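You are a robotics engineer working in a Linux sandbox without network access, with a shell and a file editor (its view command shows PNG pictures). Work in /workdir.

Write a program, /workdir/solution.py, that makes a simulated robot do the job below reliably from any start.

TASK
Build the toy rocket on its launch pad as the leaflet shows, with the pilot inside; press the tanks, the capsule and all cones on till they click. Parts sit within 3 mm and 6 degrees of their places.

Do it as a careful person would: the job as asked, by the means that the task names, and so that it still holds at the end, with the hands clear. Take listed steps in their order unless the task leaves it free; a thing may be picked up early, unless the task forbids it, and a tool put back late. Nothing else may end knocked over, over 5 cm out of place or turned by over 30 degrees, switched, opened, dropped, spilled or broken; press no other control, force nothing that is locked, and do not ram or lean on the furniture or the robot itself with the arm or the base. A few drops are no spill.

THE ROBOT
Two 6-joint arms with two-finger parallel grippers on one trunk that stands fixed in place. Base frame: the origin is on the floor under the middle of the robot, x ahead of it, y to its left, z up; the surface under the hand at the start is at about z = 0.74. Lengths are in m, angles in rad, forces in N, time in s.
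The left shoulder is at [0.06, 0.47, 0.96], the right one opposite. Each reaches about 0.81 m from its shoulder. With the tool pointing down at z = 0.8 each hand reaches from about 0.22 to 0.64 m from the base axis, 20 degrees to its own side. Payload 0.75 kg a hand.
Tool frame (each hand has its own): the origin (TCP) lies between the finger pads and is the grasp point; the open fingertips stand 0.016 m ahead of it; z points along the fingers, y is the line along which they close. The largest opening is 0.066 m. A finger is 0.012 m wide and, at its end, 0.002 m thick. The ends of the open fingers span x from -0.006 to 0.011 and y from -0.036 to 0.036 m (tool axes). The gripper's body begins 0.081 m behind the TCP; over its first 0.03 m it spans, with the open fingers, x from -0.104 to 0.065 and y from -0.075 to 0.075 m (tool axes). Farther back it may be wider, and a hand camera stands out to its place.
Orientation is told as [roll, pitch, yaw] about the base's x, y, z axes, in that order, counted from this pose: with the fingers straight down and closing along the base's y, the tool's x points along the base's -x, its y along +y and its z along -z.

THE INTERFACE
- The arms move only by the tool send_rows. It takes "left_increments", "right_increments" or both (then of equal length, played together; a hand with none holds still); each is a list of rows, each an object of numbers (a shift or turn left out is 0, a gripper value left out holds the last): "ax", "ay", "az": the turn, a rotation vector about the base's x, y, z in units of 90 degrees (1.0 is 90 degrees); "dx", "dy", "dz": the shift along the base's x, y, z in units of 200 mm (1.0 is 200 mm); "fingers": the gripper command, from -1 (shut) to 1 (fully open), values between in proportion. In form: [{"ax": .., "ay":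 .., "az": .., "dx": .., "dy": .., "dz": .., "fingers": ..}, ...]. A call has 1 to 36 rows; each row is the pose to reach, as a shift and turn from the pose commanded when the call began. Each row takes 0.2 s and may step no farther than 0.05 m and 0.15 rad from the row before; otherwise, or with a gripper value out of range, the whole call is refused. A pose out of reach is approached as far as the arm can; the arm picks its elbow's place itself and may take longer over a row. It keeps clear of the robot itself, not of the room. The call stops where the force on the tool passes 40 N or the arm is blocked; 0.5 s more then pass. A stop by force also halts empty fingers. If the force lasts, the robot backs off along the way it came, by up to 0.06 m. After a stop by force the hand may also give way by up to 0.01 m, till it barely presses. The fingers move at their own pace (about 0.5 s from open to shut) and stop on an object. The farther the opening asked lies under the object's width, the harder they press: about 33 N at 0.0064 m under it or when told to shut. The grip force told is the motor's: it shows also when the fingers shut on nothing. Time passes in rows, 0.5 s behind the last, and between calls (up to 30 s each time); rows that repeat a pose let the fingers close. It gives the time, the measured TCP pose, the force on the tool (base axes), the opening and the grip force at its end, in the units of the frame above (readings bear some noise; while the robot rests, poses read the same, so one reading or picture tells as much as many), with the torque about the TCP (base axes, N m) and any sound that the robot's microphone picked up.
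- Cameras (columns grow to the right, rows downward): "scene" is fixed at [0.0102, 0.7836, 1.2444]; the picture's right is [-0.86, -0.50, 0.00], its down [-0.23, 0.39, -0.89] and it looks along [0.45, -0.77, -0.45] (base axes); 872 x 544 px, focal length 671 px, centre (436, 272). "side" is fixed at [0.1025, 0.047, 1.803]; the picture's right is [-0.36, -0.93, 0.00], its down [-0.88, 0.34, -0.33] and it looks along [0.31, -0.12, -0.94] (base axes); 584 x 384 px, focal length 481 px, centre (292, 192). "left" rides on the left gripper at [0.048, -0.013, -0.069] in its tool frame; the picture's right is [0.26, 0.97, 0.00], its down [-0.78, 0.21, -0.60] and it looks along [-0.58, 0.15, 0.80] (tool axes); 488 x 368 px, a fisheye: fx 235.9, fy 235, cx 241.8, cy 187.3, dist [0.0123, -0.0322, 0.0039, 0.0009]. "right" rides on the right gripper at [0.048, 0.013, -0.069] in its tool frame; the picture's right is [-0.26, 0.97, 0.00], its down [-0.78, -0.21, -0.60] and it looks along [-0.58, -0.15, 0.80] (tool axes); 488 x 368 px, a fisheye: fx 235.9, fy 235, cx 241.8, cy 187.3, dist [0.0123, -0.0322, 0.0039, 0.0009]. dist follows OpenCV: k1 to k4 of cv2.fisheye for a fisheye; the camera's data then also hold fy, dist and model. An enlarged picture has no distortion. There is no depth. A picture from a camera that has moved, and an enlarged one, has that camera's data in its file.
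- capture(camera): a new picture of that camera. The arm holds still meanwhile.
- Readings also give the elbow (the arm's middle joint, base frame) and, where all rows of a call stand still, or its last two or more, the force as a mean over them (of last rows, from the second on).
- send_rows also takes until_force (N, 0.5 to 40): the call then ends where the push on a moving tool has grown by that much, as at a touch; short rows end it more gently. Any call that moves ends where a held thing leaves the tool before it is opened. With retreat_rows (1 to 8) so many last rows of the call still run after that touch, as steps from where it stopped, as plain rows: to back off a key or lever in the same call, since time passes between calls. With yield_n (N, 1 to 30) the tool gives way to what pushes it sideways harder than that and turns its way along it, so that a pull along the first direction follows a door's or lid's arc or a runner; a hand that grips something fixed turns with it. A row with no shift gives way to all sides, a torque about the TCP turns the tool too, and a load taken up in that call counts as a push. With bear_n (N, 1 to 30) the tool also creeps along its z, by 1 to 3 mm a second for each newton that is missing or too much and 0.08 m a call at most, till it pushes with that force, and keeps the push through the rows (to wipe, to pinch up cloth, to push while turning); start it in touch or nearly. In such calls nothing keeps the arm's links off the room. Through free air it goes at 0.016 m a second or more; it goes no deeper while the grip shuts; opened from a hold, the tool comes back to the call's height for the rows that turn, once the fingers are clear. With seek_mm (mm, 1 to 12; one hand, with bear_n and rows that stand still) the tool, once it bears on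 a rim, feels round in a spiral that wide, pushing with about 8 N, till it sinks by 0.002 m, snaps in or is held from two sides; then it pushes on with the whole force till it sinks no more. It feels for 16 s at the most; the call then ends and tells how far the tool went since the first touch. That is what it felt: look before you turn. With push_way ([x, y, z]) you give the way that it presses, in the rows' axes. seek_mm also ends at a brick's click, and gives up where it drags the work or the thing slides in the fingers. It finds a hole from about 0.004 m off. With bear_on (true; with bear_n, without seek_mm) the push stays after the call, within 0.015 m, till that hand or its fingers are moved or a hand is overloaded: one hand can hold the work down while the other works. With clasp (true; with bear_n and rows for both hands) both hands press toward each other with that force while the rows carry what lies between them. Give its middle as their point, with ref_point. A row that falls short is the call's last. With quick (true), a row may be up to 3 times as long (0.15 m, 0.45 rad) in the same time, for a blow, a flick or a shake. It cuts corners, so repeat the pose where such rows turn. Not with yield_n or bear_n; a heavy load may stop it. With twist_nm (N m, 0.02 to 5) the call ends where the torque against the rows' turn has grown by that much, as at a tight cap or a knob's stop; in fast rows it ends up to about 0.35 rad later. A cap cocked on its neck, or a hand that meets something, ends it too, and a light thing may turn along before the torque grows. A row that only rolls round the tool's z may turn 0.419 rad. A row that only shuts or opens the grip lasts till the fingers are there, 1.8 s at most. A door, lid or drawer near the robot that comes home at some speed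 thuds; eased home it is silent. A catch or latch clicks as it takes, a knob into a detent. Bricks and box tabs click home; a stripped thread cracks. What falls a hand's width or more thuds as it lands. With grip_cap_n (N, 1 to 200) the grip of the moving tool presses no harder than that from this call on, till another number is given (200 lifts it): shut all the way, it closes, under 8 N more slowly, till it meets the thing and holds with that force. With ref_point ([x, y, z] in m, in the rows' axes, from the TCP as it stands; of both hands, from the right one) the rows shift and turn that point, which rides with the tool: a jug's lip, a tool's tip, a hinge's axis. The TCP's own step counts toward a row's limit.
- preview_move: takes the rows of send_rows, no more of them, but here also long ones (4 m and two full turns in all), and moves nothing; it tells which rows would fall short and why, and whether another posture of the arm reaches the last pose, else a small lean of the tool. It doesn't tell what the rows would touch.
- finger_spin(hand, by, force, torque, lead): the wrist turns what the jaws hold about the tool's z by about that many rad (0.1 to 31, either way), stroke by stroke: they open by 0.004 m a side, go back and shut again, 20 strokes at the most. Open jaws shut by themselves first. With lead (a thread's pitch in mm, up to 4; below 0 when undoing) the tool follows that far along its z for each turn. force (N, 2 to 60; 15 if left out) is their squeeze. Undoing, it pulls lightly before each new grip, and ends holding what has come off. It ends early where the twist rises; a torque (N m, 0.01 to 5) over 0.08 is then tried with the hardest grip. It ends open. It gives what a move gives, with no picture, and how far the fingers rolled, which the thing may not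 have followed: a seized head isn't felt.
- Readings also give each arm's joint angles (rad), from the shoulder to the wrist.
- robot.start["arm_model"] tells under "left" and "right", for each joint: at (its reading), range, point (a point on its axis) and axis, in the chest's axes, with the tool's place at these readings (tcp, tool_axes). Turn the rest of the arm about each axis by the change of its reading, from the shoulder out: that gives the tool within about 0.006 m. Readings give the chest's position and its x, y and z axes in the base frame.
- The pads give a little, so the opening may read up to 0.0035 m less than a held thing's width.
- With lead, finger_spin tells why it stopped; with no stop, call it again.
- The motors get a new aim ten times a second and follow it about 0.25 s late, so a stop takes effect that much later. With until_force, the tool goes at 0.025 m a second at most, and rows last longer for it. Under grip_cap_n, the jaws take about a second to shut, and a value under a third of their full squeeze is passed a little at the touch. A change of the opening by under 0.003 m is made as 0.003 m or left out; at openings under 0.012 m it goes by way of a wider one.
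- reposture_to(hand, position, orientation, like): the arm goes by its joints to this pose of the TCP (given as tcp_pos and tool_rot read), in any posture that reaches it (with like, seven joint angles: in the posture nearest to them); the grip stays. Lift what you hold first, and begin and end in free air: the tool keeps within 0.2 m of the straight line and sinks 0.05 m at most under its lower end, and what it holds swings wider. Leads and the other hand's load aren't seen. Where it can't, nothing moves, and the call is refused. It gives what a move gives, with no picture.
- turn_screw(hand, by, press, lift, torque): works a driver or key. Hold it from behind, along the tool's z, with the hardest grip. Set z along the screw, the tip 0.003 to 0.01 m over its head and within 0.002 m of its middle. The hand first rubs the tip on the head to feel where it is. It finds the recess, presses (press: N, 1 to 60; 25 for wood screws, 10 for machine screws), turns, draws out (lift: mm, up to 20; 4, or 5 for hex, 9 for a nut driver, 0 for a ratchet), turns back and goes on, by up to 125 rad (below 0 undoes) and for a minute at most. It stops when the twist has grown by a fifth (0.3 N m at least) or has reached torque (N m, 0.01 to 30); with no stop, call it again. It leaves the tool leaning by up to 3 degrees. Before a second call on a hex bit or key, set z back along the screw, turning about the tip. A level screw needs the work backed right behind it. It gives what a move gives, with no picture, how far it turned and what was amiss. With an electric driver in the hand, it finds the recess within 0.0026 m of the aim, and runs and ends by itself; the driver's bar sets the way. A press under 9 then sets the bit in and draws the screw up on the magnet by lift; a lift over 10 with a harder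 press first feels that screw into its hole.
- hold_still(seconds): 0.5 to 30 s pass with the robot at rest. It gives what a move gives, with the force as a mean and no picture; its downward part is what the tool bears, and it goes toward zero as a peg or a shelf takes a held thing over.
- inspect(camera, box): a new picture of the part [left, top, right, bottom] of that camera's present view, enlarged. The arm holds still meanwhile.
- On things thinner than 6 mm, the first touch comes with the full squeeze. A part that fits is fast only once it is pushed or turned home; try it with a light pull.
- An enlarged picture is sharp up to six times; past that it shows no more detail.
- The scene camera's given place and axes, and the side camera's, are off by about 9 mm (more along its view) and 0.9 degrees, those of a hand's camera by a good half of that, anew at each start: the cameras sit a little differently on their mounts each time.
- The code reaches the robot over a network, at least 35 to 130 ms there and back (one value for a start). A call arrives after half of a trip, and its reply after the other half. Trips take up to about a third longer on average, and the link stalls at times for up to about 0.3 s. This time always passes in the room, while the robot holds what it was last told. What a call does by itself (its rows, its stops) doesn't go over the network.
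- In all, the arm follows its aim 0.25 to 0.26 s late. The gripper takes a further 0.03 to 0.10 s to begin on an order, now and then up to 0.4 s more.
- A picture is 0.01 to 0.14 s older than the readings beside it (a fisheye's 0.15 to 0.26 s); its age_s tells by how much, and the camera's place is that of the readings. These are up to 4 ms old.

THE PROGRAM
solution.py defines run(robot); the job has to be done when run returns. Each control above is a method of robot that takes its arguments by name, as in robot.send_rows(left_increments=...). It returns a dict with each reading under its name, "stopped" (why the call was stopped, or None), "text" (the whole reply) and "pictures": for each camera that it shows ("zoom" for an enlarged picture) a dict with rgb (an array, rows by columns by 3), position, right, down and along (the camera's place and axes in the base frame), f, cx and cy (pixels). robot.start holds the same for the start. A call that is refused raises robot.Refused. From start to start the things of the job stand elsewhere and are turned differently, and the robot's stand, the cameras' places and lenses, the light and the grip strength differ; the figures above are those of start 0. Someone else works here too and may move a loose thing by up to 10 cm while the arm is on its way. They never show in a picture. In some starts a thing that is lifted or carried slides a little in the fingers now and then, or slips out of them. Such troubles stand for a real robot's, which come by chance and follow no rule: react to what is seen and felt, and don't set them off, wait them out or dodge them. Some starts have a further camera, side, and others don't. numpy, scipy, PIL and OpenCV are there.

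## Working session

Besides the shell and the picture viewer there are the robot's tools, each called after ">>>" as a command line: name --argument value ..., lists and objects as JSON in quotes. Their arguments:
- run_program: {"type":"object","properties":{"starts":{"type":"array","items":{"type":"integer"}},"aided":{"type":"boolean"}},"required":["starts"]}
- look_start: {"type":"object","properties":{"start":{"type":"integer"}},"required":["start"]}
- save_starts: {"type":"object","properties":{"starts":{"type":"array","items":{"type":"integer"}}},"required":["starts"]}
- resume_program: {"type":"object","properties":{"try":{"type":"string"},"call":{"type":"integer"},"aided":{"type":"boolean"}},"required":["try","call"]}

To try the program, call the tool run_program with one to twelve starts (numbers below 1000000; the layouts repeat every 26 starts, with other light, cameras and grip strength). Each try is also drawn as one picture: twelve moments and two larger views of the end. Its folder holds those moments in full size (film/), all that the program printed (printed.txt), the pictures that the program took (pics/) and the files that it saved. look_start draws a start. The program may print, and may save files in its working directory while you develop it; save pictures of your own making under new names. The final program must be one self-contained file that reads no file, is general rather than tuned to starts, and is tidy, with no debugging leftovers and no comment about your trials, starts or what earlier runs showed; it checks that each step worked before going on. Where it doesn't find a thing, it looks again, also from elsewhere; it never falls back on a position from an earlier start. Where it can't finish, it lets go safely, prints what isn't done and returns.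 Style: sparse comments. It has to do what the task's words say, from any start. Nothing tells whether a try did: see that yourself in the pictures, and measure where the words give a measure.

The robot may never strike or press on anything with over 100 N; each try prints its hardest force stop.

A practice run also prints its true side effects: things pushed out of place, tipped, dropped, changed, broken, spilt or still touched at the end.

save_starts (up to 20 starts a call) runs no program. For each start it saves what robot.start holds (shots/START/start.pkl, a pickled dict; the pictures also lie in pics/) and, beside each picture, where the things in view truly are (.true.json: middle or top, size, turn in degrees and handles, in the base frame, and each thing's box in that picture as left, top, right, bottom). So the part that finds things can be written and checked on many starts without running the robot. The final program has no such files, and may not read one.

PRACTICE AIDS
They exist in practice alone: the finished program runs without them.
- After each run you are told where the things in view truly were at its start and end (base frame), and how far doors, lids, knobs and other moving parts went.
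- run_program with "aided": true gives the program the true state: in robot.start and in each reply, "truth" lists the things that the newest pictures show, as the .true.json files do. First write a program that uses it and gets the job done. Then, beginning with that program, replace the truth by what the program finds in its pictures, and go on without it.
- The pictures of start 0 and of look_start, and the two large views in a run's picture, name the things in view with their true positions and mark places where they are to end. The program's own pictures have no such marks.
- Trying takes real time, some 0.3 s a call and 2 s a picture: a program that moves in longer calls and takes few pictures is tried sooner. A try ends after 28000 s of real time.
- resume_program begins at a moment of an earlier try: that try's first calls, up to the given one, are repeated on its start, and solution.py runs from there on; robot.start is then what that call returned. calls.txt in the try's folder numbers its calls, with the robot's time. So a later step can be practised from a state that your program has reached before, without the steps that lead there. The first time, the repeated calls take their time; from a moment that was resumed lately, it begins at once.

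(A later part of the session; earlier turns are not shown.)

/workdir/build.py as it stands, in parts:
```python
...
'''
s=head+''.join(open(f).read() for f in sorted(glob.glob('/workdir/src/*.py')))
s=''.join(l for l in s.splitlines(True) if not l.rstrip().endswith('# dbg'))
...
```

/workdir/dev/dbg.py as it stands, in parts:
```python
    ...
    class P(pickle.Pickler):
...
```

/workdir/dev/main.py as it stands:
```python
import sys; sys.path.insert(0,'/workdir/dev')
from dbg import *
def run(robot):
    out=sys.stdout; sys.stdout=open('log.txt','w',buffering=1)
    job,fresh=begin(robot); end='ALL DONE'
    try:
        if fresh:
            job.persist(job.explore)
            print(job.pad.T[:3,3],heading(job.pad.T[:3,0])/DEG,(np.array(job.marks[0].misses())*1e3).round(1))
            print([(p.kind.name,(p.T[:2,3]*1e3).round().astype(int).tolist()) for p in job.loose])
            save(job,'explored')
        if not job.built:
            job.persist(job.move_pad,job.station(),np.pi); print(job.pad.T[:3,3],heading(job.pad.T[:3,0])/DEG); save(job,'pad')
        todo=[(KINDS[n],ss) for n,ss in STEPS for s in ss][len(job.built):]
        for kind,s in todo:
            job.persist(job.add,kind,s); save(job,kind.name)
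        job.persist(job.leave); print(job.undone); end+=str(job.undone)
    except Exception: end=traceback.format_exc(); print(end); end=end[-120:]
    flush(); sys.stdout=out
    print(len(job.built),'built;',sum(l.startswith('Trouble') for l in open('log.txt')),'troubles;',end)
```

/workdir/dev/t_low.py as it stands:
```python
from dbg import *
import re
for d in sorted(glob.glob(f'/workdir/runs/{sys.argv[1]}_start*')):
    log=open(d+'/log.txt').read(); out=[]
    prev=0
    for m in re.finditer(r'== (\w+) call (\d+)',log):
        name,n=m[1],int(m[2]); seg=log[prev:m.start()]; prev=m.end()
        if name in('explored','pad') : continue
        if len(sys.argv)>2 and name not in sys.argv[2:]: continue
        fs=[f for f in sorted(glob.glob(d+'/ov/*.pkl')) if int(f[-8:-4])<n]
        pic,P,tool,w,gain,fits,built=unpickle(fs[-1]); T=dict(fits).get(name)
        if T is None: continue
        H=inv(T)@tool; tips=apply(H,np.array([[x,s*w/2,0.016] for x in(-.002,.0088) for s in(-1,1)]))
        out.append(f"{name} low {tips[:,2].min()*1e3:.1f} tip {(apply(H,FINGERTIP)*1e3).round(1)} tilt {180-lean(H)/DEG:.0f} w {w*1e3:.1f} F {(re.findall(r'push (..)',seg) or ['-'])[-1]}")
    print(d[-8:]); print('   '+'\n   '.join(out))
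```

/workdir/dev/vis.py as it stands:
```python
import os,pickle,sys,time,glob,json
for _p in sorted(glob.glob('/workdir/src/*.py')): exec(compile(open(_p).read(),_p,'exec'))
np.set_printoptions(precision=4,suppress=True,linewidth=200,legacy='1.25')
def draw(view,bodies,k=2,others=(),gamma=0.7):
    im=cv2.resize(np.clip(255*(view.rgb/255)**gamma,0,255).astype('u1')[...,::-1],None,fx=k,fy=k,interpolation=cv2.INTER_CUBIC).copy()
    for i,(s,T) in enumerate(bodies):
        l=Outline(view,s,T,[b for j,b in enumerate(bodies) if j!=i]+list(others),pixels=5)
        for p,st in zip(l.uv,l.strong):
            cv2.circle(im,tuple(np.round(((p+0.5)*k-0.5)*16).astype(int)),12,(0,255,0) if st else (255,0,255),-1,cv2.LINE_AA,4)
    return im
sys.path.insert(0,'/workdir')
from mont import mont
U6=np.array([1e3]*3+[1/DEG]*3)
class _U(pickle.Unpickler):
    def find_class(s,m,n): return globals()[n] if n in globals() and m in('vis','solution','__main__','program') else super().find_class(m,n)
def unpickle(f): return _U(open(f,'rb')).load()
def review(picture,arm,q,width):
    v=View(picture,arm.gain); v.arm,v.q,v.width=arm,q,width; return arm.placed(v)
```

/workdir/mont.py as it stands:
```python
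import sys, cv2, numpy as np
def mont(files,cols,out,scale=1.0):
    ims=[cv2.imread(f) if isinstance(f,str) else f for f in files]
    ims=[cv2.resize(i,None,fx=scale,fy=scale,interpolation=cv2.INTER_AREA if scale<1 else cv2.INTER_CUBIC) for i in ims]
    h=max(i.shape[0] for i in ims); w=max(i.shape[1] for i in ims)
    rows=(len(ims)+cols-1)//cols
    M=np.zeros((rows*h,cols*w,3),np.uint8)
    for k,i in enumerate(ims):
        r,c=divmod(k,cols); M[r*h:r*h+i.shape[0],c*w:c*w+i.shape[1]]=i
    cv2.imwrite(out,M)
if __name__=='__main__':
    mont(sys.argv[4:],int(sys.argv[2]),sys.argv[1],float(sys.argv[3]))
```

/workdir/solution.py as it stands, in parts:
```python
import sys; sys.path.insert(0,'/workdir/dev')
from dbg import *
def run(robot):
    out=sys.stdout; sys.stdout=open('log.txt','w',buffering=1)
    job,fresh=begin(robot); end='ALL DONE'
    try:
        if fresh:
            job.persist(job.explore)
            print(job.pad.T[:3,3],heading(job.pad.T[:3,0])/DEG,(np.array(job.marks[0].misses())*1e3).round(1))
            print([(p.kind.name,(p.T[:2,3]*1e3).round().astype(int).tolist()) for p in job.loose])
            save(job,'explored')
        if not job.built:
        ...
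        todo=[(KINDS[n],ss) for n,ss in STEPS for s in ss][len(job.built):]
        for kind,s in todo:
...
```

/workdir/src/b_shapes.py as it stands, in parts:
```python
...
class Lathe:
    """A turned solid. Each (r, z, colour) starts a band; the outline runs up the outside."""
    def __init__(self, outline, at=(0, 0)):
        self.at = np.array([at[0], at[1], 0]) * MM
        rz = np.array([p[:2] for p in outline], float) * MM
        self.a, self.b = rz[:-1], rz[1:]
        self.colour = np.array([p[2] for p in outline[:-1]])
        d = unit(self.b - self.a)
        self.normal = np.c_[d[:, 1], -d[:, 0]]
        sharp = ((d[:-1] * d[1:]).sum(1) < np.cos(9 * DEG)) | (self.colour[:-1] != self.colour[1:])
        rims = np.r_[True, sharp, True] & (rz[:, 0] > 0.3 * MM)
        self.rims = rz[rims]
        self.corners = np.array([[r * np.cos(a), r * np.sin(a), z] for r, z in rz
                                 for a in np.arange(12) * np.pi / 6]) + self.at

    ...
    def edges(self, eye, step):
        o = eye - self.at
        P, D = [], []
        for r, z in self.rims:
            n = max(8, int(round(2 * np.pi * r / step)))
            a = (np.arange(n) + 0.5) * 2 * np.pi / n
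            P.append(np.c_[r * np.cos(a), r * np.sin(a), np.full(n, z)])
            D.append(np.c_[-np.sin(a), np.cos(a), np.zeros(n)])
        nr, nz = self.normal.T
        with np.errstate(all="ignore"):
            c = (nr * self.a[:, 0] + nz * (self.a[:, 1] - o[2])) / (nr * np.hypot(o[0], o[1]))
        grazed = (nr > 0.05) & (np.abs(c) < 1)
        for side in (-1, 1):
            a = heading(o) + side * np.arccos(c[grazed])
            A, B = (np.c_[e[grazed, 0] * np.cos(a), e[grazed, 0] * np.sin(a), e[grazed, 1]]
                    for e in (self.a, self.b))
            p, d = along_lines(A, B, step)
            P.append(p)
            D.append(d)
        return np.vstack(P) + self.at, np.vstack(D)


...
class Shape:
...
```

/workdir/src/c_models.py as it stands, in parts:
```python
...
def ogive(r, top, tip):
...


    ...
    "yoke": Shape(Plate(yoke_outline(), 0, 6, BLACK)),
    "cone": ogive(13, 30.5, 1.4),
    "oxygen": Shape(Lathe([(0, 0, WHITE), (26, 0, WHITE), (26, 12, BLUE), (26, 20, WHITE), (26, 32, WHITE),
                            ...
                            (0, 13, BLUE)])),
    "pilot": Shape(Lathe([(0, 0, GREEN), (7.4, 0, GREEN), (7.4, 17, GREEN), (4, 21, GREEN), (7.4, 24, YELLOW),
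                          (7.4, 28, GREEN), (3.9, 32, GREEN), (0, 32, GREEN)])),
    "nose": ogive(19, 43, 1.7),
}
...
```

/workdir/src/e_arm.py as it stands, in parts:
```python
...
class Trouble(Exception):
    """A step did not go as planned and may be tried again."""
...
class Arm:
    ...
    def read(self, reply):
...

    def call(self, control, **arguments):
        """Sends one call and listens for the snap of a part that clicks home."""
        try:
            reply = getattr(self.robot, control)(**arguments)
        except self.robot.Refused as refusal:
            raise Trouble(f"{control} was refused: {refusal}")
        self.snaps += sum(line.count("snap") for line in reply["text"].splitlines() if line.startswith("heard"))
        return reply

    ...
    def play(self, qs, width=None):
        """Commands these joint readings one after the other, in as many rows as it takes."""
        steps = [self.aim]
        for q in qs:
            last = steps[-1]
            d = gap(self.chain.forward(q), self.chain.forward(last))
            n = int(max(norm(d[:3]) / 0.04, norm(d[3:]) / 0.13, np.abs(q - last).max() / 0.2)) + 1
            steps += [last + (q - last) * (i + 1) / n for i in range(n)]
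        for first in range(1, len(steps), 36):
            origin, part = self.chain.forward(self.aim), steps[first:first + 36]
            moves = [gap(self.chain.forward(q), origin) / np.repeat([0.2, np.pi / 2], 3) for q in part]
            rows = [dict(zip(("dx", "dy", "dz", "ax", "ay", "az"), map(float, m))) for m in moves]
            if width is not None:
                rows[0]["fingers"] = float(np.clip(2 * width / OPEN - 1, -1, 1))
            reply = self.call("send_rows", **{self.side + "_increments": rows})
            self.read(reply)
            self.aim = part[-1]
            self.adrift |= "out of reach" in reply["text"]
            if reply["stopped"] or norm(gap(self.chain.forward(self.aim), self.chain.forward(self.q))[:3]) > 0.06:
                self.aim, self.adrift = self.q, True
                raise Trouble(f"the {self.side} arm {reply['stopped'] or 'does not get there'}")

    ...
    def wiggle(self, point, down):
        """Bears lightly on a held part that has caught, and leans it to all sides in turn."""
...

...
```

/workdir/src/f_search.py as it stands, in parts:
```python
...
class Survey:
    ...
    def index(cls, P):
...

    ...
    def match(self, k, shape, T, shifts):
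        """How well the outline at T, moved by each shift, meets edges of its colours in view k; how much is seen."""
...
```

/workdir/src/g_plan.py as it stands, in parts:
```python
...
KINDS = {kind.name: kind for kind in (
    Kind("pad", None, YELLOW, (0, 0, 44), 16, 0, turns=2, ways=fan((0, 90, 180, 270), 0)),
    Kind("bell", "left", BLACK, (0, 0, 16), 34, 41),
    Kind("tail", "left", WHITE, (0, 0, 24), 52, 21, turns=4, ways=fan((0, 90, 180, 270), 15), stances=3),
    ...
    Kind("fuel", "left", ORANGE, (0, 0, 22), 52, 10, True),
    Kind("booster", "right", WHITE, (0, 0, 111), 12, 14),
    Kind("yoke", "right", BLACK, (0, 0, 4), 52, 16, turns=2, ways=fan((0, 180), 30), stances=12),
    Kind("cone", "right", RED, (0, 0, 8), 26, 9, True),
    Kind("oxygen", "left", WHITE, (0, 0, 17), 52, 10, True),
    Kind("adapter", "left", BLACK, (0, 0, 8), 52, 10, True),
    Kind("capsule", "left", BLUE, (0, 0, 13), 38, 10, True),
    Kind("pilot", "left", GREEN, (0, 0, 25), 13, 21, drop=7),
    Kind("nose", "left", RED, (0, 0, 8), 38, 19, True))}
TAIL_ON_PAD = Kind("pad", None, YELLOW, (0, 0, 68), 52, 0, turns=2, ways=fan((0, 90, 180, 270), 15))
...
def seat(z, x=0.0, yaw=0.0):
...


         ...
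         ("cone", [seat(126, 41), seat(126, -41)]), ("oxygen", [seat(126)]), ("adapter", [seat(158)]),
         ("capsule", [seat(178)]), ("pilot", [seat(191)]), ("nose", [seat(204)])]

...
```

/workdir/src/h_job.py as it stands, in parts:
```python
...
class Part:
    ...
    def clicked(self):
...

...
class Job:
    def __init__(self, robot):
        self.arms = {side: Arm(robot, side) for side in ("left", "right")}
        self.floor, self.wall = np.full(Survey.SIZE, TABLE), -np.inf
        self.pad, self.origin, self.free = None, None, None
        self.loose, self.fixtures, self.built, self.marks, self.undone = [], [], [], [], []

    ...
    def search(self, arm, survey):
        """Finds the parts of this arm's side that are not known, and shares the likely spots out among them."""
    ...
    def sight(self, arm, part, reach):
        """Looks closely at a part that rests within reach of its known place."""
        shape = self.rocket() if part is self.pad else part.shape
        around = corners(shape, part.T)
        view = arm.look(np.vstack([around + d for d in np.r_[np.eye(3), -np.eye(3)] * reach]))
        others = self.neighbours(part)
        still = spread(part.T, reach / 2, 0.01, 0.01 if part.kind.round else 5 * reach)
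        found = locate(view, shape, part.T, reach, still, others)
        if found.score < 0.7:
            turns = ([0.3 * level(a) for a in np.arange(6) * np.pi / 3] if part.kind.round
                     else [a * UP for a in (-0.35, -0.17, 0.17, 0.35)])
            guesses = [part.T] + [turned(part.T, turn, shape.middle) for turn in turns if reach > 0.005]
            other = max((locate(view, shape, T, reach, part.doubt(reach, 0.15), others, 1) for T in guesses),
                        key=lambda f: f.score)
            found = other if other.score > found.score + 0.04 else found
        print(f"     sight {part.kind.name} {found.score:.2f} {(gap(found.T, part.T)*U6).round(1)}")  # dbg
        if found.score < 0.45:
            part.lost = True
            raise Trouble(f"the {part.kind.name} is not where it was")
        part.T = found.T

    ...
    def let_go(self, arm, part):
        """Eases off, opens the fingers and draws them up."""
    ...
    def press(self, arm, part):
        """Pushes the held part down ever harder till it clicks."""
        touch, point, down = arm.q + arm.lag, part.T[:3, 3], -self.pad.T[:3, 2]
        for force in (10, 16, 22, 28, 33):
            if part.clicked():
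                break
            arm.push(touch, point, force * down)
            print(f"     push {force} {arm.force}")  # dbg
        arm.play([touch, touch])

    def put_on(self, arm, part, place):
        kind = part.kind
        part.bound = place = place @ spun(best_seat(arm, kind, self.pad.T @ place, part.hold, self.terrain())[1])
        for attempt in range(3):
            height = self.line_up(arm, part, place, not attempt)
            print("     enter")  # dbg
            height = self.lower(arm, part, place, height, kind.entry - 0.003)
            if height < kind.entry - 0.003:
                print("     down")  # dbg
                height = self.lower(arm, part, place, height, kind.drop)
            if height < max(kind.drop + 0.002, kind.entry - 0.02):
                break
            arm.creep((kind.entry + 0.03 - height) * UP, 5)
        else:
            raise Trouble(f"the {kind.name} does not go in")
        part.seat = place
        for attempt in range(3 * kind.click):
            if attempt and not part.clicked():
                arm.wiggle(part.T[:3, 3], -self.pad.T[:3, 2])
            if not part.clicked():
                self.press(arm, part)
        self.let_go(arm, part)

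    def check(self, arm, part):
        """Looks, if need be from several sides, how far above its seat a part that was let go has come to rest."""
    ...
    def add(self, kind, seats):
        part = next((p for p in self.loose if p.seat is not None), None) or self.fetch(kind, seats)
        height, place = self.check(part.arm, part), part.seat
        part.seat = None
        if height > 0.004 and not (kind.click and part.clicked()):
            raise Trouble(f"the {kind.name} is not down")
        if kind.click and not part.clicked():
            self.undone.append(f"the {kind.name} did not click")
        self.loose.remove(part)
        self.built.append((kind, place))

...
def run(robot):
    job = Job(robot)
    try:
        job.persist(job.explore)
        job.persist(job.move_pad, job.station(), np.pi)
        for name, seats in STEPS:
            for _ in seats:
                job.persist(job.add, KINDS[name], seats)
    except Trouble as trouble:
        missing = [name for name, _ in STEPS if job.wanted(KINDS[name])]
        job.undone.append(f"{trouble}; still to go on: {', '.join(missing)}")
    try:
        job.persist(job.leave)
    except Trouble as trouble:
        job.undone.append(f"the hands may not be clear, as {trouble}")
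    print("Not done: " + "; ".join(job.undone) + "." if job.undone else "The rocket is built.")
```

View /workdir/v/a.png

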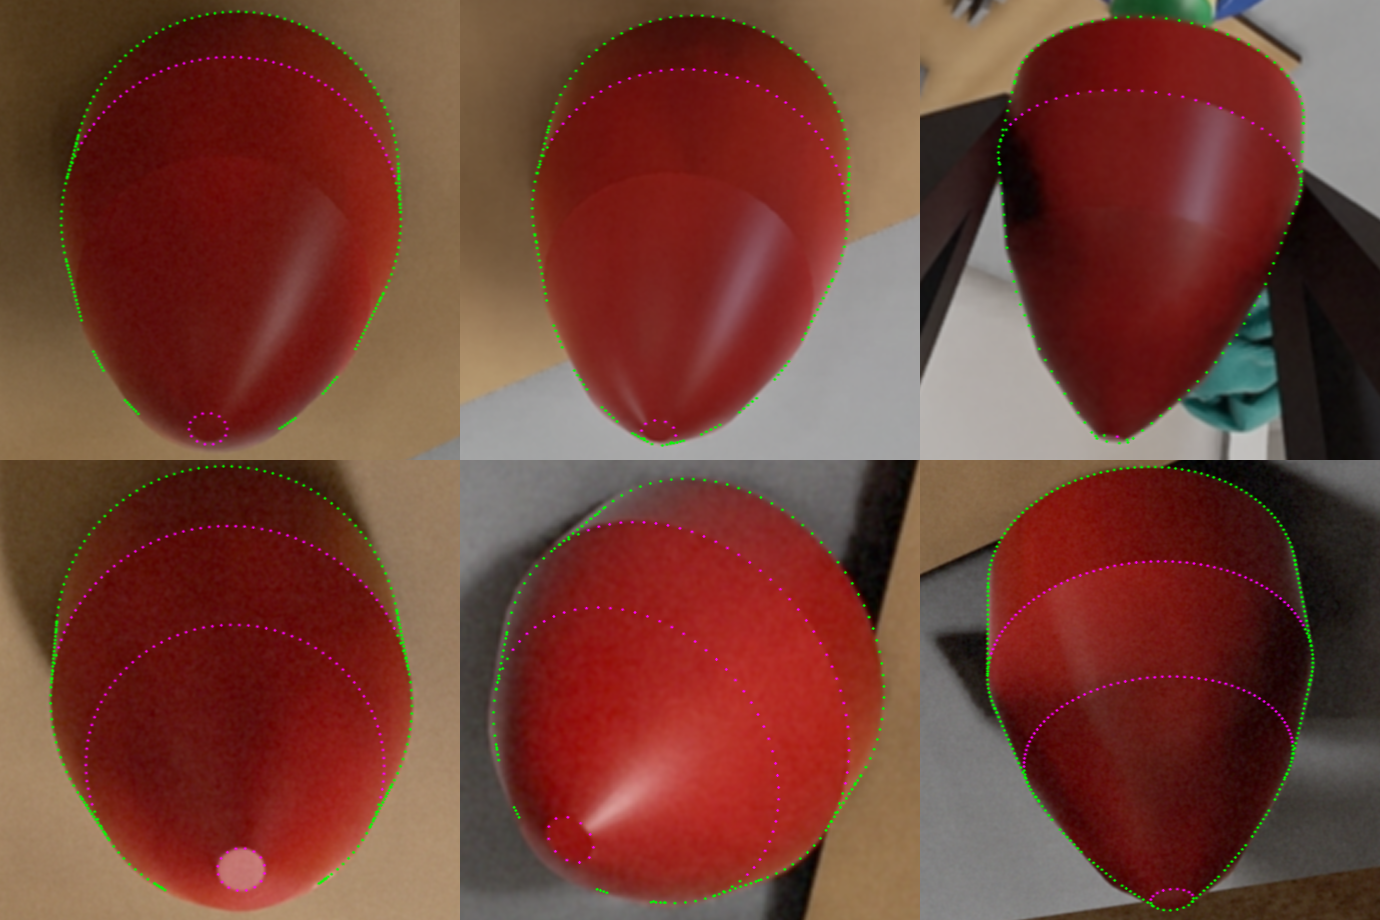

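View /workdir/v/b.png

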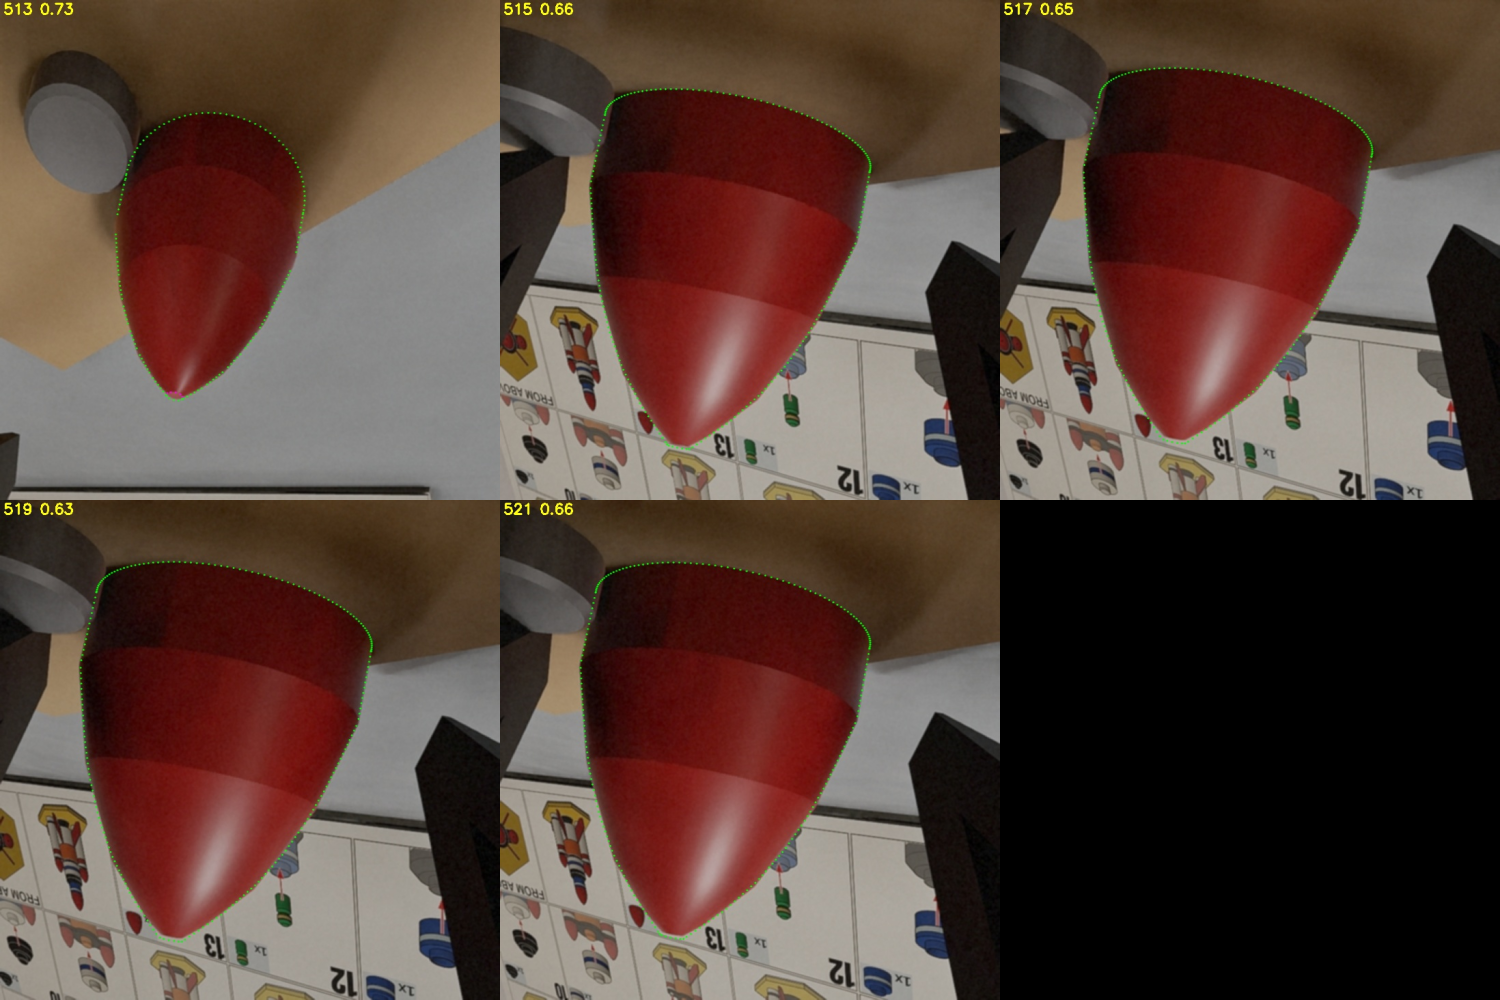

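```bash
cd /workdir; cat > dev/ed.py <<'E'
def sub(p,a,b,new):
    s=open(p).read(); i=s.index(a); j=s.index(b,i) if b else len(s); open(p,'w').write(s[:i]+new+s[j:])
def rep(p,a,b):
    s=open(p).read(); assert a in s,a; open(p,'w').write(s.replace(a,b))
J,A,G,F,D,C,B=['/workdir/src/'+n+'.py' for n in('h_job','e_arm','g_plan','f_search','d_vision','c_models','b_shapes')]
E
cd dev; python - <<'E'
from ed import *
sub(B,'        sharp = ((d[:-1] * d[1:])','        self.corners = np.array([[r * np.cos(a)','''        sharp = ((d[:-1] * d[1:]).sum(1) < np.cos(12 * DEG)) | (self.colour[:-1] != self.colour[1:])
        self.rings = [(k, *rz[k], crease) for k, crease in enumerate([True, *sharp, True]) if rz[k, 0] > 0.3 * MM]
''')
sub(B,'        for r, z in self.rims:','        nr, nz = self.normal.T','''        for k, r, z, crease in self.rings:
            n = max(8, int(round(2 * np.pi * r / step)))
            a = (np.arange(n) + 0.5) * 2 * np.pi / n
            if not crease:
                facing = np.c_[o[0] * np.cos(a) + o[1] * np.sin(a) - r, np.full(n, o[2] - z)] @ self.normal[k - 1:k + 1].T
                a = a[facing.prod(1) < 0]
            P.append(np.c_[r * np.cos(a), r * np.sin(a), np.full(len(a), z)])
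            D.append(np.c_[-np.sin(a), np.cos(a), 0 * a])
''')
rep(C,'ogive(13, 30.5, 1.4)','ogive(13, 30.1, 1.5)'); rep(C,'ogive(19, 43, 1.7)','ogive(19, 42.3, 1.8)')
sub(C,'    "pilot": Shape','    "nose"','''    "pilot": Shape(Lathe([(0, 0, GREEN), (7.8, 0, GREEN), (7.8, 16.4, GREEN), (5.2, 19.5, GREEN), (7.75, 22.1, GREEN),
                          (7.75, 23.5, WOOD), (7.75, 27.7, GREEN), (7.75, 28.8, GREEN), (4.2, 32, GREEN), (0, 32, GREEN)])),
''')
rep(G,'(0, 0, 44), 16','(0, 0, 47), 16'); rep(G,'(0, 0, 16), 34','(0, 0, 17), 34'); rep(G,'(0, 0, 111), 12','(0, 0, 114), 12')
rep(G,'(0, 0, 8), 26','(0, 0, 11), 26'); rep(G,'(0, 0, 8), 52, 10','(0, 0, 10.5), 52, 10'); rep(G,'(0, 0, 8), 38, 19','(0, 0, 10.5), 38, 19')
rep(G,'(0, 0, 25), 13, 21, drop=7','(0, 0, 28), 15, 20, drop=5'); rep(G,'seat(191)','seat(192)')
rep(A,'''        self.snaps += sum(line.count("snap") for line in reply["text"].splitlines() if line.startswith("heard"))''',
'''        heard = " ".join(line for line in reply["text"].splitlines() if line.startswith("heard"))
        self.snaps += heard.count("snap") - heard.count("pop")''')
rep(A,'listens for the snap of a part that clicks home.','listens for parts that snap home or pop off again.')
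rep(A,'[:3]) > 0.06:','[:3]) > 0.09:')
rep(J,'(10, 16, 22, 28, 33)','(10, 16, 22, 27, 31)')
rep(J,'''        arm.play([touch, touch])
''','''        arm.play([(arm.aim + arm.q) / 2, arm.q, arm.q])
''')
sub(J,'        for attempt in range(3 * kind.click):','        self.let_go(arm, part)\n\n    def check','''        if kind.click:
            self.press(arm, part)
        if kind.click and not part.clicked():
            arm.wiggle(part.T[:3, 3], -self.pad.T[:3, 2])
            self.press(arm, part)
''')
sub(J,'        if height > 0.004 and not','        self.loose.remove(part)','''        if not (part.clicked() if kind.click else height < 0.004):
            raise Trouble(f"the {kind.name} is not home")
''')
rep(J,', self.marks, self.undone = [], [], [], [], []',', self.marks = [], [], [], []')
rep(J,'''    job = Job(robot)
''','''    job, undone = Job(robot), []
''')
rep(J,'job.undone','undone')
rep(J,'        if found.score < 0.45:\n            part.lost','        if found.score < (0.45 if reach > 0.005 else 0.33):\n            part.lost')
rep('/workdir/dev/main.py','; print(job.undone); end+=str(job.undone)','')
E
cd ..; cp dev/main.py solution.py; cd dev; python t_s2.py 0 3; python t_low.py 026 fin booster yoke bell| awk '{print $1,$3,$(NF-4),$(NF-2)}' | sort | awk '{a[$1]=a[$1]" "$2"/"$3"/"$4} END{for(k in a) print k,a[k]}'; grep -h -B3 -A6 "Trouble: the b" ../runs/026_start1/log.txt | cut -c1-120; grep -c wiggle ../runs/026*/log.txt
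```

```text
0 [] 26
3 [] 26
       0.58 0.39 [-5.6 -0.1  7.6 -0.3  1.7 -1.8] [-1.6  1.4  1.3]
     wiggle
       0.65 0.26 [-9.8 -1.8  2.3 -0.2 -1.8 -2.2] [ 1.1 -0.4  3.5]
Trouble: the bell and the rocket do not show as they should.
     pad found 0.35 [-10.  14.   2.  -1.   0. -62.]
     pad found 0.65 [-11.  14.   2.  -2.  -0.  -2.]
       0.76 0.70 [ 1.7 -1.6 47.2  0.2 -7.5  0.1] [1.7 0.5 2. ]
       0.67 0.69 [-0.9 -1.  35.   0.2  1.6 -0.3] [ 0.8 -0.8  3. ]
       0.67 0.66 [ 0.9  1.1 38.6 -0.1 -1.   0.3] [ 1.8 -0.2  1.5]
       0.68 0.69 [-0.9  0.5 42.6  0.   0.3 -0.2] [1.7 0.1 2.2]
--
     check [-0.4 -0.2  0.7  0.5 -0.2  0. ] 0.61 0.68
== booster call 386 cpu 71 wall 806 mem 250
     sight booster 0.29 [-17.6  -4.7   9.9  -0.6   0.6   0. ]
Trouble: the booster is not where it was.
     sight booster 0.79 [-0.6 -1.  -2.6 -0.2  0.1  0. ]
     sight booster 0.75 [ 0.6  0.3  0.1  0.  -0.1  0. ]
       0.78 0.69 [  0.2  10.9 137.2   1.7  -4.    0.2] [0.5 0.9 3.2]
       0.72 0.58 [-8.6  3.5 30.   0.2  0.4 -0.2] [-0.1  0.3  2.1]
       0.67 0.55 [ 0.8 -0.6 19.6 -0.3  0.1  0. ] [-1.3  0.8  1.7]
       0.67 0.56 [-0.4  0.6 18.1 -0.1 -0.2 -0.3] [-0.6  0.6  2.3]
../runs/026_start0/log.txt:2
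../runs/026_start1/log.txt:4
../runs/026_start11/log.txt:1
../runs/026_start2/log.txt:2
../runs/026_start24/log.txt:2
../runs/026_start4/log.txt:1
../runs/026_start5/log.txt:4
../runs/026_start6/log.txt:4
../runs/026_start7/log.txt:4
../runs/026_start8/log.txt:9awk: cmd. line:1: (FILENAME=- FNR=1) fatal: attempt to access field -3
```

```bash
cd /workdir; python - <<'E'
import re,glob
for d in sorted(glob.glob('runs/026_start*')):
    log=open(d+'/log.txt').read(); prev=0
    for m in re.finditer(r'== (\w+) call (\d+)',log):
        seg=log[prev:m.start()]; prev=m.end()
        if 'wiggle' in seg:
            L=seg[seg.index('     enter'):].splitlines()
            print(d[-7:],m[1],m[2],' '.join((re.search(r'\[(.*?)\]',l)[1].split().__getitem__(slice(0,3)).__str__().replace("'","").replace(' ','') if re.match(r'\s+0\.\d\d',l) or 'check' in l else l.split()[0][:6]) for l in L if l.strip() and 'sight' not in l and 'push' not in l)[:330])
E
sed -n '/== pad/,/== bell/p' runs/026_start1/log.txt | cut -c1-100 | head -20
```

```text
_start0 fuel 266 enter [-0.2,-1.3,7.6] wiggle [-0.,0.6,1.4] down [-0.1,0.5,1.3] [260 [0.2,-0.5,0.3]
_start0 adapter 496 enter [-0.6,-0.5,7.5] wiggle [-0.3,0.8,1.8] down [-0.3,0.7,1.8] [490 [-0.1,0.1,0.4]
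_start1 bell 149 enter [-0.,-1.3,34.1] down [0.7,-0.3,17.6] wiggle [-5.6,-0.1,7.6] wiggle [-9.8,-1.8,2.3] Troubl pad pad [1.7,-1.6,47.2] [-0.9,-1.,35.] [0.9,1.1,38.6] [-0.9,0.5,42.6] [-0.4,-0.1,44.3] enter [-0.5,-0.4,33.6] down [-0.6,-0.4,-0.2] [0.2,-0.3,-0.4]
_start1 fin 329 enter [0.5,0.2,33.7] down [-0.,0.7,33.3] wiggle [1.4,-1.1,21.7] [-0.3,-0.6,1.2]
_start1 yoke 447 enter [-0.6,0.2,8.6] down [0.2,-0.2,4.1] wiggle [0.2,0.3,-0.2] [-0.2,0.1,0.]
start11 fin 232 enter [-0.,-0.8,34.1] down [-0.9,-1.1,34.] wiggle [0.7,1.1,24.3] [-0.4,1.,1.3]
_start2 yoke 385 enter [-0.8,-0.6,14.6] wiggle [-0.1,0.5,3.2] down [-0.3,0.5,3.1] wiggle [0.6,0.5,0.5] [-0.,0.2,-0.]
start24 fin 131 enter [0.5,0.6,35.1] down [-0.3,1.2,33.9] wiggle [1.6,-1.2,24.2] [-0.5,-0.6,0.9]
start24 capsule 519 enter [0.4,0.1,7.6] wiggle [0.1,-0.4,1.2] down [0.1,-0.4,1.3] [513 [-0.2,-0.1,0.2]
_start4 adapter 470 enter [0.3,-0.7,6.1] down [0.1,-0.1,4.2] wiggle [0.1,-0.5,1.] [464 [0.2,-0.6,-0.5]
_start5 fin 259 enter [-0.6,0.5,33.9] down [-0.7,0.7,34.1] wiggle [0.4,0.7,33.4] wiggle [0.9,0.6,33.4] [-4.,6.4,57.] [-1.6,-0.7,44.6] [0.9,-0.8,44.] [0.3,0.7,45.5] enter [0.5,0.5,34.3] down [-0.5,0.8,34.1] wiggle [0.3,0.9,33.5] wiggle [2.,-1.2,23.8] [-0.5,-0.,0.5]
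_start6 fin 291 enter [0.6,0.3,38.1] wiggle [2.,-1.2,32.] down [1.5,-0.9,25.] [-0.6,-0.6,1.2]
_start6 yoke 397 enter [0.1,-0.3,15.5] wiggle [-0.3,0.5,3.5] down [-0.2,0.4,3.1] wiggle [0.2,0.4,-0.1] [0.3,0.1,-0.]
_start6 adapter 517 enter [-0.2,-0.7,7.8] wiggle [0.,-0.2,1.1] down [0.,-0.2,1.2] [511 [-0.1,0.1,0.4]
_start7 fin 130 enter [0.,0.7,34.1] down [-1.1,1.3,33.5] wiggle [1.9,-1.,25.9] [-0.4,-0.7,2.1]
_start7 fin 158 enter [-0.2,0.3,32.6] down [-0.4,0.2,27.9] wiggle [0.8,-0.2,27.4] wiggle [1.8,0.4,27.2] [0.,0.5,1.9]
_start7 yoke 350 enter [0.4,-0.3,8.6] down [0.4,-0.3,3.2] wiggle [-0.2,-0.4,2.5] [-0.1,0.,0.2]
_start8 fin 171 enter [1.1,-0.9,38.] wiggle [0.8,-1.,29.4] down [0.4,-1.1,26.2] [-0.5,-0.8,1.1]
_start8 fin 255 enter [-1.2,-0.6,33.8] down [-2.,-0.7,33.2] wiggle [0.1,0.7,22.1] [-0.,0.6,2.]
_start8 fin 296 enter [0.1,0.4,33.8] down [-0.4,0.7,33.7] wiggle [1.6,-0.9,27.7] wiggle [1.9,-0.3,26.8] [-0.5,0.3,-0.1]
_start8 fuel 335 enter [1.2,0.4,7.3] wiggle [-0.4,0.2,1.2] down [-0.3,0.2,1.2] [329 [0.6,0.2,0.5]
_start8 yoke 469 enter [0.1,-1.2,14.9] wiggle [-0.5,0.7,4.6] down [-0.3,0.5,4.2] wiggle [-0.8,0.5,3.8] wiggle [-0.4,0.4,0.4] [0.1,-0.1,-0.1]
_start8 capsule 618 enter [0.5,0.5,8.1] wiggle [-0.7,-0.1,2.] down [-0.6,-0.,1.9] [612 [-0.1,-0.,0.]
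== pad call 87 cpu 34 wall 240 mem 250
     sight bell 0.74 [-0.6  0.6  0.6 -0.1 -1.  -0. ]
     sight bell 0.71 [-0.2 -0.3  0.   0.   0.   0. ]
     sight bell 0.71 [-0.   0.1 -0.2  0.  -0.  -0. ]
     sight bell 0.75 [ 0.1 -0.   0.7 -0.   0.1  0. ]
       0.76 0.70 [-1.5  1.4 62.3  0.6 -1.  -0.1] [ 1.7 -1.2  3. ]
       0.73 0.65 [ 0.6  0.8 47.7  0.2  0.1 -0. ] [ 1.5 -0.7  1.3]
       0.73 0.65 [-0.2  0.9 47.3  0.1 -0.1  0.1] [ 0.7 -1.   3.5]
       0.72 0.67 [ 0.2 -0.5 46.4 -0.3  0.1  0.1] [ 0.6 -1.2  2.2]
     enter
       0.68 0.63 [-0.  -1.3 34.1 -0.4  1.1  0.1] [ 1.4 -1.3  2.9]
     down
       0.72 0.75 [ 0.7 -0.3 17.6 -0.   1.9 -0. ] [-3.1  5.9  9.6]
     wiggle
       0.58 0.39 [-5.6 -0.1  7.6 -0.3  1.7 -1.8] [-1.6  1.4  1.3]
     wiggle
       0.65 0.26 [-9.8 -1.8  2.3 -0.2 -1.8 -2.2] [ 1.1 -0.4  3.5]
Trouble: the bell and the rocket do not show as they should.
     pad found 0.35 [-10.  14.   2.  -1.   0. -62.]
     pad found 0.65 [-11.  14.   2.  -2.  -0.  -2.]
```

```bash
cd /workdir/dev; cat > t_lag.py <<'E'
from vis import *
for d in sorted(glob.glob('/workdir/runs/026_start*')):
    L=np.loadtxt(d+'/lag.txt'); 
    for sg in(1,-1):
        M=L[L[:,1]==sg]; q0,a3,aim,q,F,w=M[:,2:8],M[:,8:14],M[:,14:20],M[:,20:26],M[:,26:29],M[:,29]
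        out=[]
        up=(F[:,2]<-1.5)&(np.abs(q-q0).max(1)<0.35)&(np.abs(q-q0).max(1)>0.04)
        dn=(F[:,2]>1.5)&(F[:,2]<4)
        for j in range(6):
            s=[]
            for sel,dq in((up,q-q0),):
                for sgn in(1,-1):
                    k=sel&(sgn*dq[:,j]>0.004); e=(aim-q)[k,j]*1e3
                    s.append(f'{np.median(e):5.1f}~{e.std():4.1f}({k.sum():2d})' if k.sum()>1 else ' '*14)
            out.append(' '.join(s))
        print(d[-2:],sg,'|'.join(out[1:]), (np.median((aim-q)[dn],0)*1e3).round(1)[1:3])
E
python t_lag.py
```

```text
t0 1                -31.8~ 3.3(11)|               -21.4~ 6.8( 7)| -2.4~ 2.5( 5)   0.8~ 3.6( 4)|  3.6~ 4.9(11)               |  0.4~ 5.0( 4)  -2.5~ 3.8( 7) [-8.2 -1. ]
t0 -1                -35.8~ 3.5(11)|               -16.9~ 5.5(11)| -0.8~ 1.9( 6)   2.7~ 0.8( 2)|  1.2~ 4.5(11)               | -0.6~ 2.0( 2)  -1.1~ 3.5( 8) [-8.  -1.3]
t1 1                -35.0~10.8(12)|               -22.2~ 4.1(13)| -0.9~ 8.1( 6)  -0.8~ 3.1( 3)|  2.0~ 7.1(15)               |  3.6~ 4.7( 3)  -4.0~ 7.4( 6) [-7.7 -4.5]
t1 -1                -36.7~ 3.4( 9)|               -17.4~ 6.1(10)| -6.6~ 4.6( 5)   4.7~ 2.0( 4)| -0.6~ 3.3(10)               |  1.9~ 3.1( 3)  -0.4~ 4.9( 5) [-11.2   1.4]
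11 1                -37.6~ 1.6( 6)|               -17.1~ 4.8( 8)|                 0.5~ 1.6( 5)|  1.4~ 4.7( 8)               |  3.1~ 4.2( 5)                [-9.7 -1.3]
11 -1                -35.0~ 3.1(11)|               -18.8~ 5.3(11)| -0.4~ 1.6( 4)  -1.1~ 1.6( 4)|  2.6~ 4.2(11)               |  2.0~ 3.4( 6)  -7.6~ 1.6( 4) [-7.2 -1.7]
t2 1                -36.5~ 2.2(12)|               -18.8~ 3.6(13)| -0.7~ 4.0( 5)   2.0~ 1.7( 4)| -1.3~ 4.0(13)               |  1.3~ 2.7( 6)  -3.7~ 5.6( 5) [-9.9 -1.4]
t2 -1                -35.5~ 2.5(16)|               -22.6~ 4.3(14)|  1.7~ 2.7(11)  -2.2~ 2.3( 4)|  2.5~ 2.9(16)               |  7.2~ 2.7( 4)  -8.3~ 3.3(11) [-9.4 -2. ]
24 1                -36.7~ 2.9(12)|-16.2~ 9.0( 6) -21.9~ 4.5( 6)|                -7.0~ 5.6( 9)|  5.0~ 3.5(11)               | 15.8~ 7.5( 9)                [-9.6 -2.8]
24 -1                -34.2~ 3.6(17)|               -19.9~ 8.9(17)| -1.3~ 1.6(11)  -0.6~ 1.2( 5)|  0.5~ 3.6(18)               |  4.9~ 2.5( 5)  -3.1~ 2.4(11) [-7.6 -3. ]
t4 1                -32.6~ 4.2(14)|               -21.2~ 4.6(15)|  0.2~ 2.7( 6)  -2.2~ 2.5( 8)|  2.3~ 3.8(15)               |  4.0~ 3.4( 9)  -5.7~ 2.8( 6) [-7.7 -1.4]
t4 -1                -35.1~ 1.9(11)|               -17.6~ 2.3(11)| -0.3~ 0.5( 3)   1.6~ 0.9( 6)|  0.6~ 1.7(11)               |  5.3~ 1.7( 5)  -7.4~ 1.3( 3) [-7.7 -1.8]
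t5 1                -38.4~ 2.3( 8)|               -22.2~ 5.3( 7)| -2.7~ 4.7( 3)  -2.4~ 3.9( 3)|  2.9~ 4.1( 8)               |  6.3~ 3.5( 3)  -2.2~ 6.5( 4) [-8.6 -2.2]
t5 -1                -35.0~ 5.3(10)|               -19.1~ 8.9(11)| -3.0~ 1.7( 3)  -0.3~ 3.9( 8)|  1.2~ 5.7(11)               |  7.8~ 3.4( 7)  -3.9~ 0.1( 3) [-9.2 -4. ]
t6 1                -37.1~ 3.2( 8)|               -20.1~ 5.1(11)|  3.8~ 3.7( 5)   1.3~ 2.3( 4)| -0.3~ 3.6(11)               |  1.3~ 0.9( 3)  -8.3~ 2.5( 7) [-8.2 -2. ]
t6 -1                -34.2~ 4.7(16)| -8.2~ 3.9( 5) -21.8~ 9.4(12)| -0.4~ 1.8( 7)  -2.1~ 6.1( 7)|  4.7~ 5.2(17)               |  9.3~ 6.7( 7)  -7.0~ 2.3( 8) [-7.5 -2.7]
t7 1                -39.1~ 2.4( 7)|               -13.3~ 2.9( 6)|                -1.2~ 2.2( 3)| -3.9~ 1.5( 7)               |  2.1~ 2.4( 3)                [-10.9  -0.3]
t7 -1                -36.1~ 2.7(14)|               -18.1~ 4.3(14)|  1.1~ 2.6(10)   0.2~ 1.6( 3)|  2.0~ 4.1(14)               |  3.5~ 3.5( 3)  -4.7~ 3.7(10) [-8.1 -3.5]
t8 1                -42.0~ 5.2( 7)|               -19.5~13.4(10)|  0.6~ 2.4( 3)  -0.8~ 1.3( 5)|  0.9~ 7.2(10)               |  6.4~ 1.6( 5)  -6.0~ 4.6( 3) [-9.9 -2. ]
t8 -1                -36.0~ 3.1(15)|               -22.6~ 6.7(16)|  0.2~ 3.0( 9)   1.7~ 3.8( 7)|  2.5~ 4.8(16)               |  3.4~ 4.2( 6)  -5.6~ 4.9(10) [-8.2 -4.2]
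```

```bash
cd /workdir && ls && wc -l src/*.py && cat build.py && cat dev/main.py
```

```text
__pycache__
build.py
dev
last.sh
mont.py
ov.py
pics
runs
shots
solution.py
src
start0
t_reach.py
t_top.py
truth.py
v
  108 src/a_geom.py
  188 src/b_shapes.py
   81 src/c_models.py
  225 src/d_vision.py
  289 src/e_arm.py
  179 src/f_search.py
  138 src/g_plan.py
  556 src/h_job.py
 1764 total
import glob
head='''"""Builds the toy rocket on its launch pad.

The hand cameras find the parts by fitting their outlines, the pad serves to calibrate the arms, and each
part is lined up with its seat in pictures that show both before it is lowered and pressed home.
"""
'''
s=head+''.join(open(f).read() for f in sorted(glob.glob('/workdir/src/*.py')))
s=''.join(l for l in s.splitlines(True) if not l.rstrip().endswith('# dbg'))
open('/workdir/solution.py','w').write(s); compile(s,'solution.py','exec'); print(len(s.splitlines()),'lines')
import sys; sys.path.insert(0,'/workdir/dev')
from dbg import *
def run(robot):
    out=sys.stdout; sys.stdout=open('log.txt','w',buffering=1)
    job,fresh=begin(robot); end='ALL DONE'
    try:
        if fresh:
            job.persist(job.explore)
            print(job.pad.T[:3,3],heading(job.pad.T[:3,0])/DEG,(np.array(job.marks[0].misses())*1e3).round(1))
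            print([(p.kind.name,(p.T[:2,3]*1e3).round().astype(int).tolist()) for p in job.loose])
            save(job,'explored')
        if not job.built:
            job.persist(job.move_pad,job.station(),np.pi); print(job.pad.T[:3,3],heading(job.pad.T[:3,0])/DEG); save(job,'pad')
        todo=[(KINDS[n],ss) for n,ss in STEPS for s in ss][len(job.built):]
        for kind,s in todo:
            job.persist(job.add,kind,s); save(job,kind.name)
        job.persist(job.leave)
    except Exception: end=traceback.format_exc(); print(end); end=end[-120:]
    flush(); sys.stdout=out
    print(len(job.built),'built;',sum(l.startswith('Trouble') for l in open('log.txt')),'troubles;',end)
```

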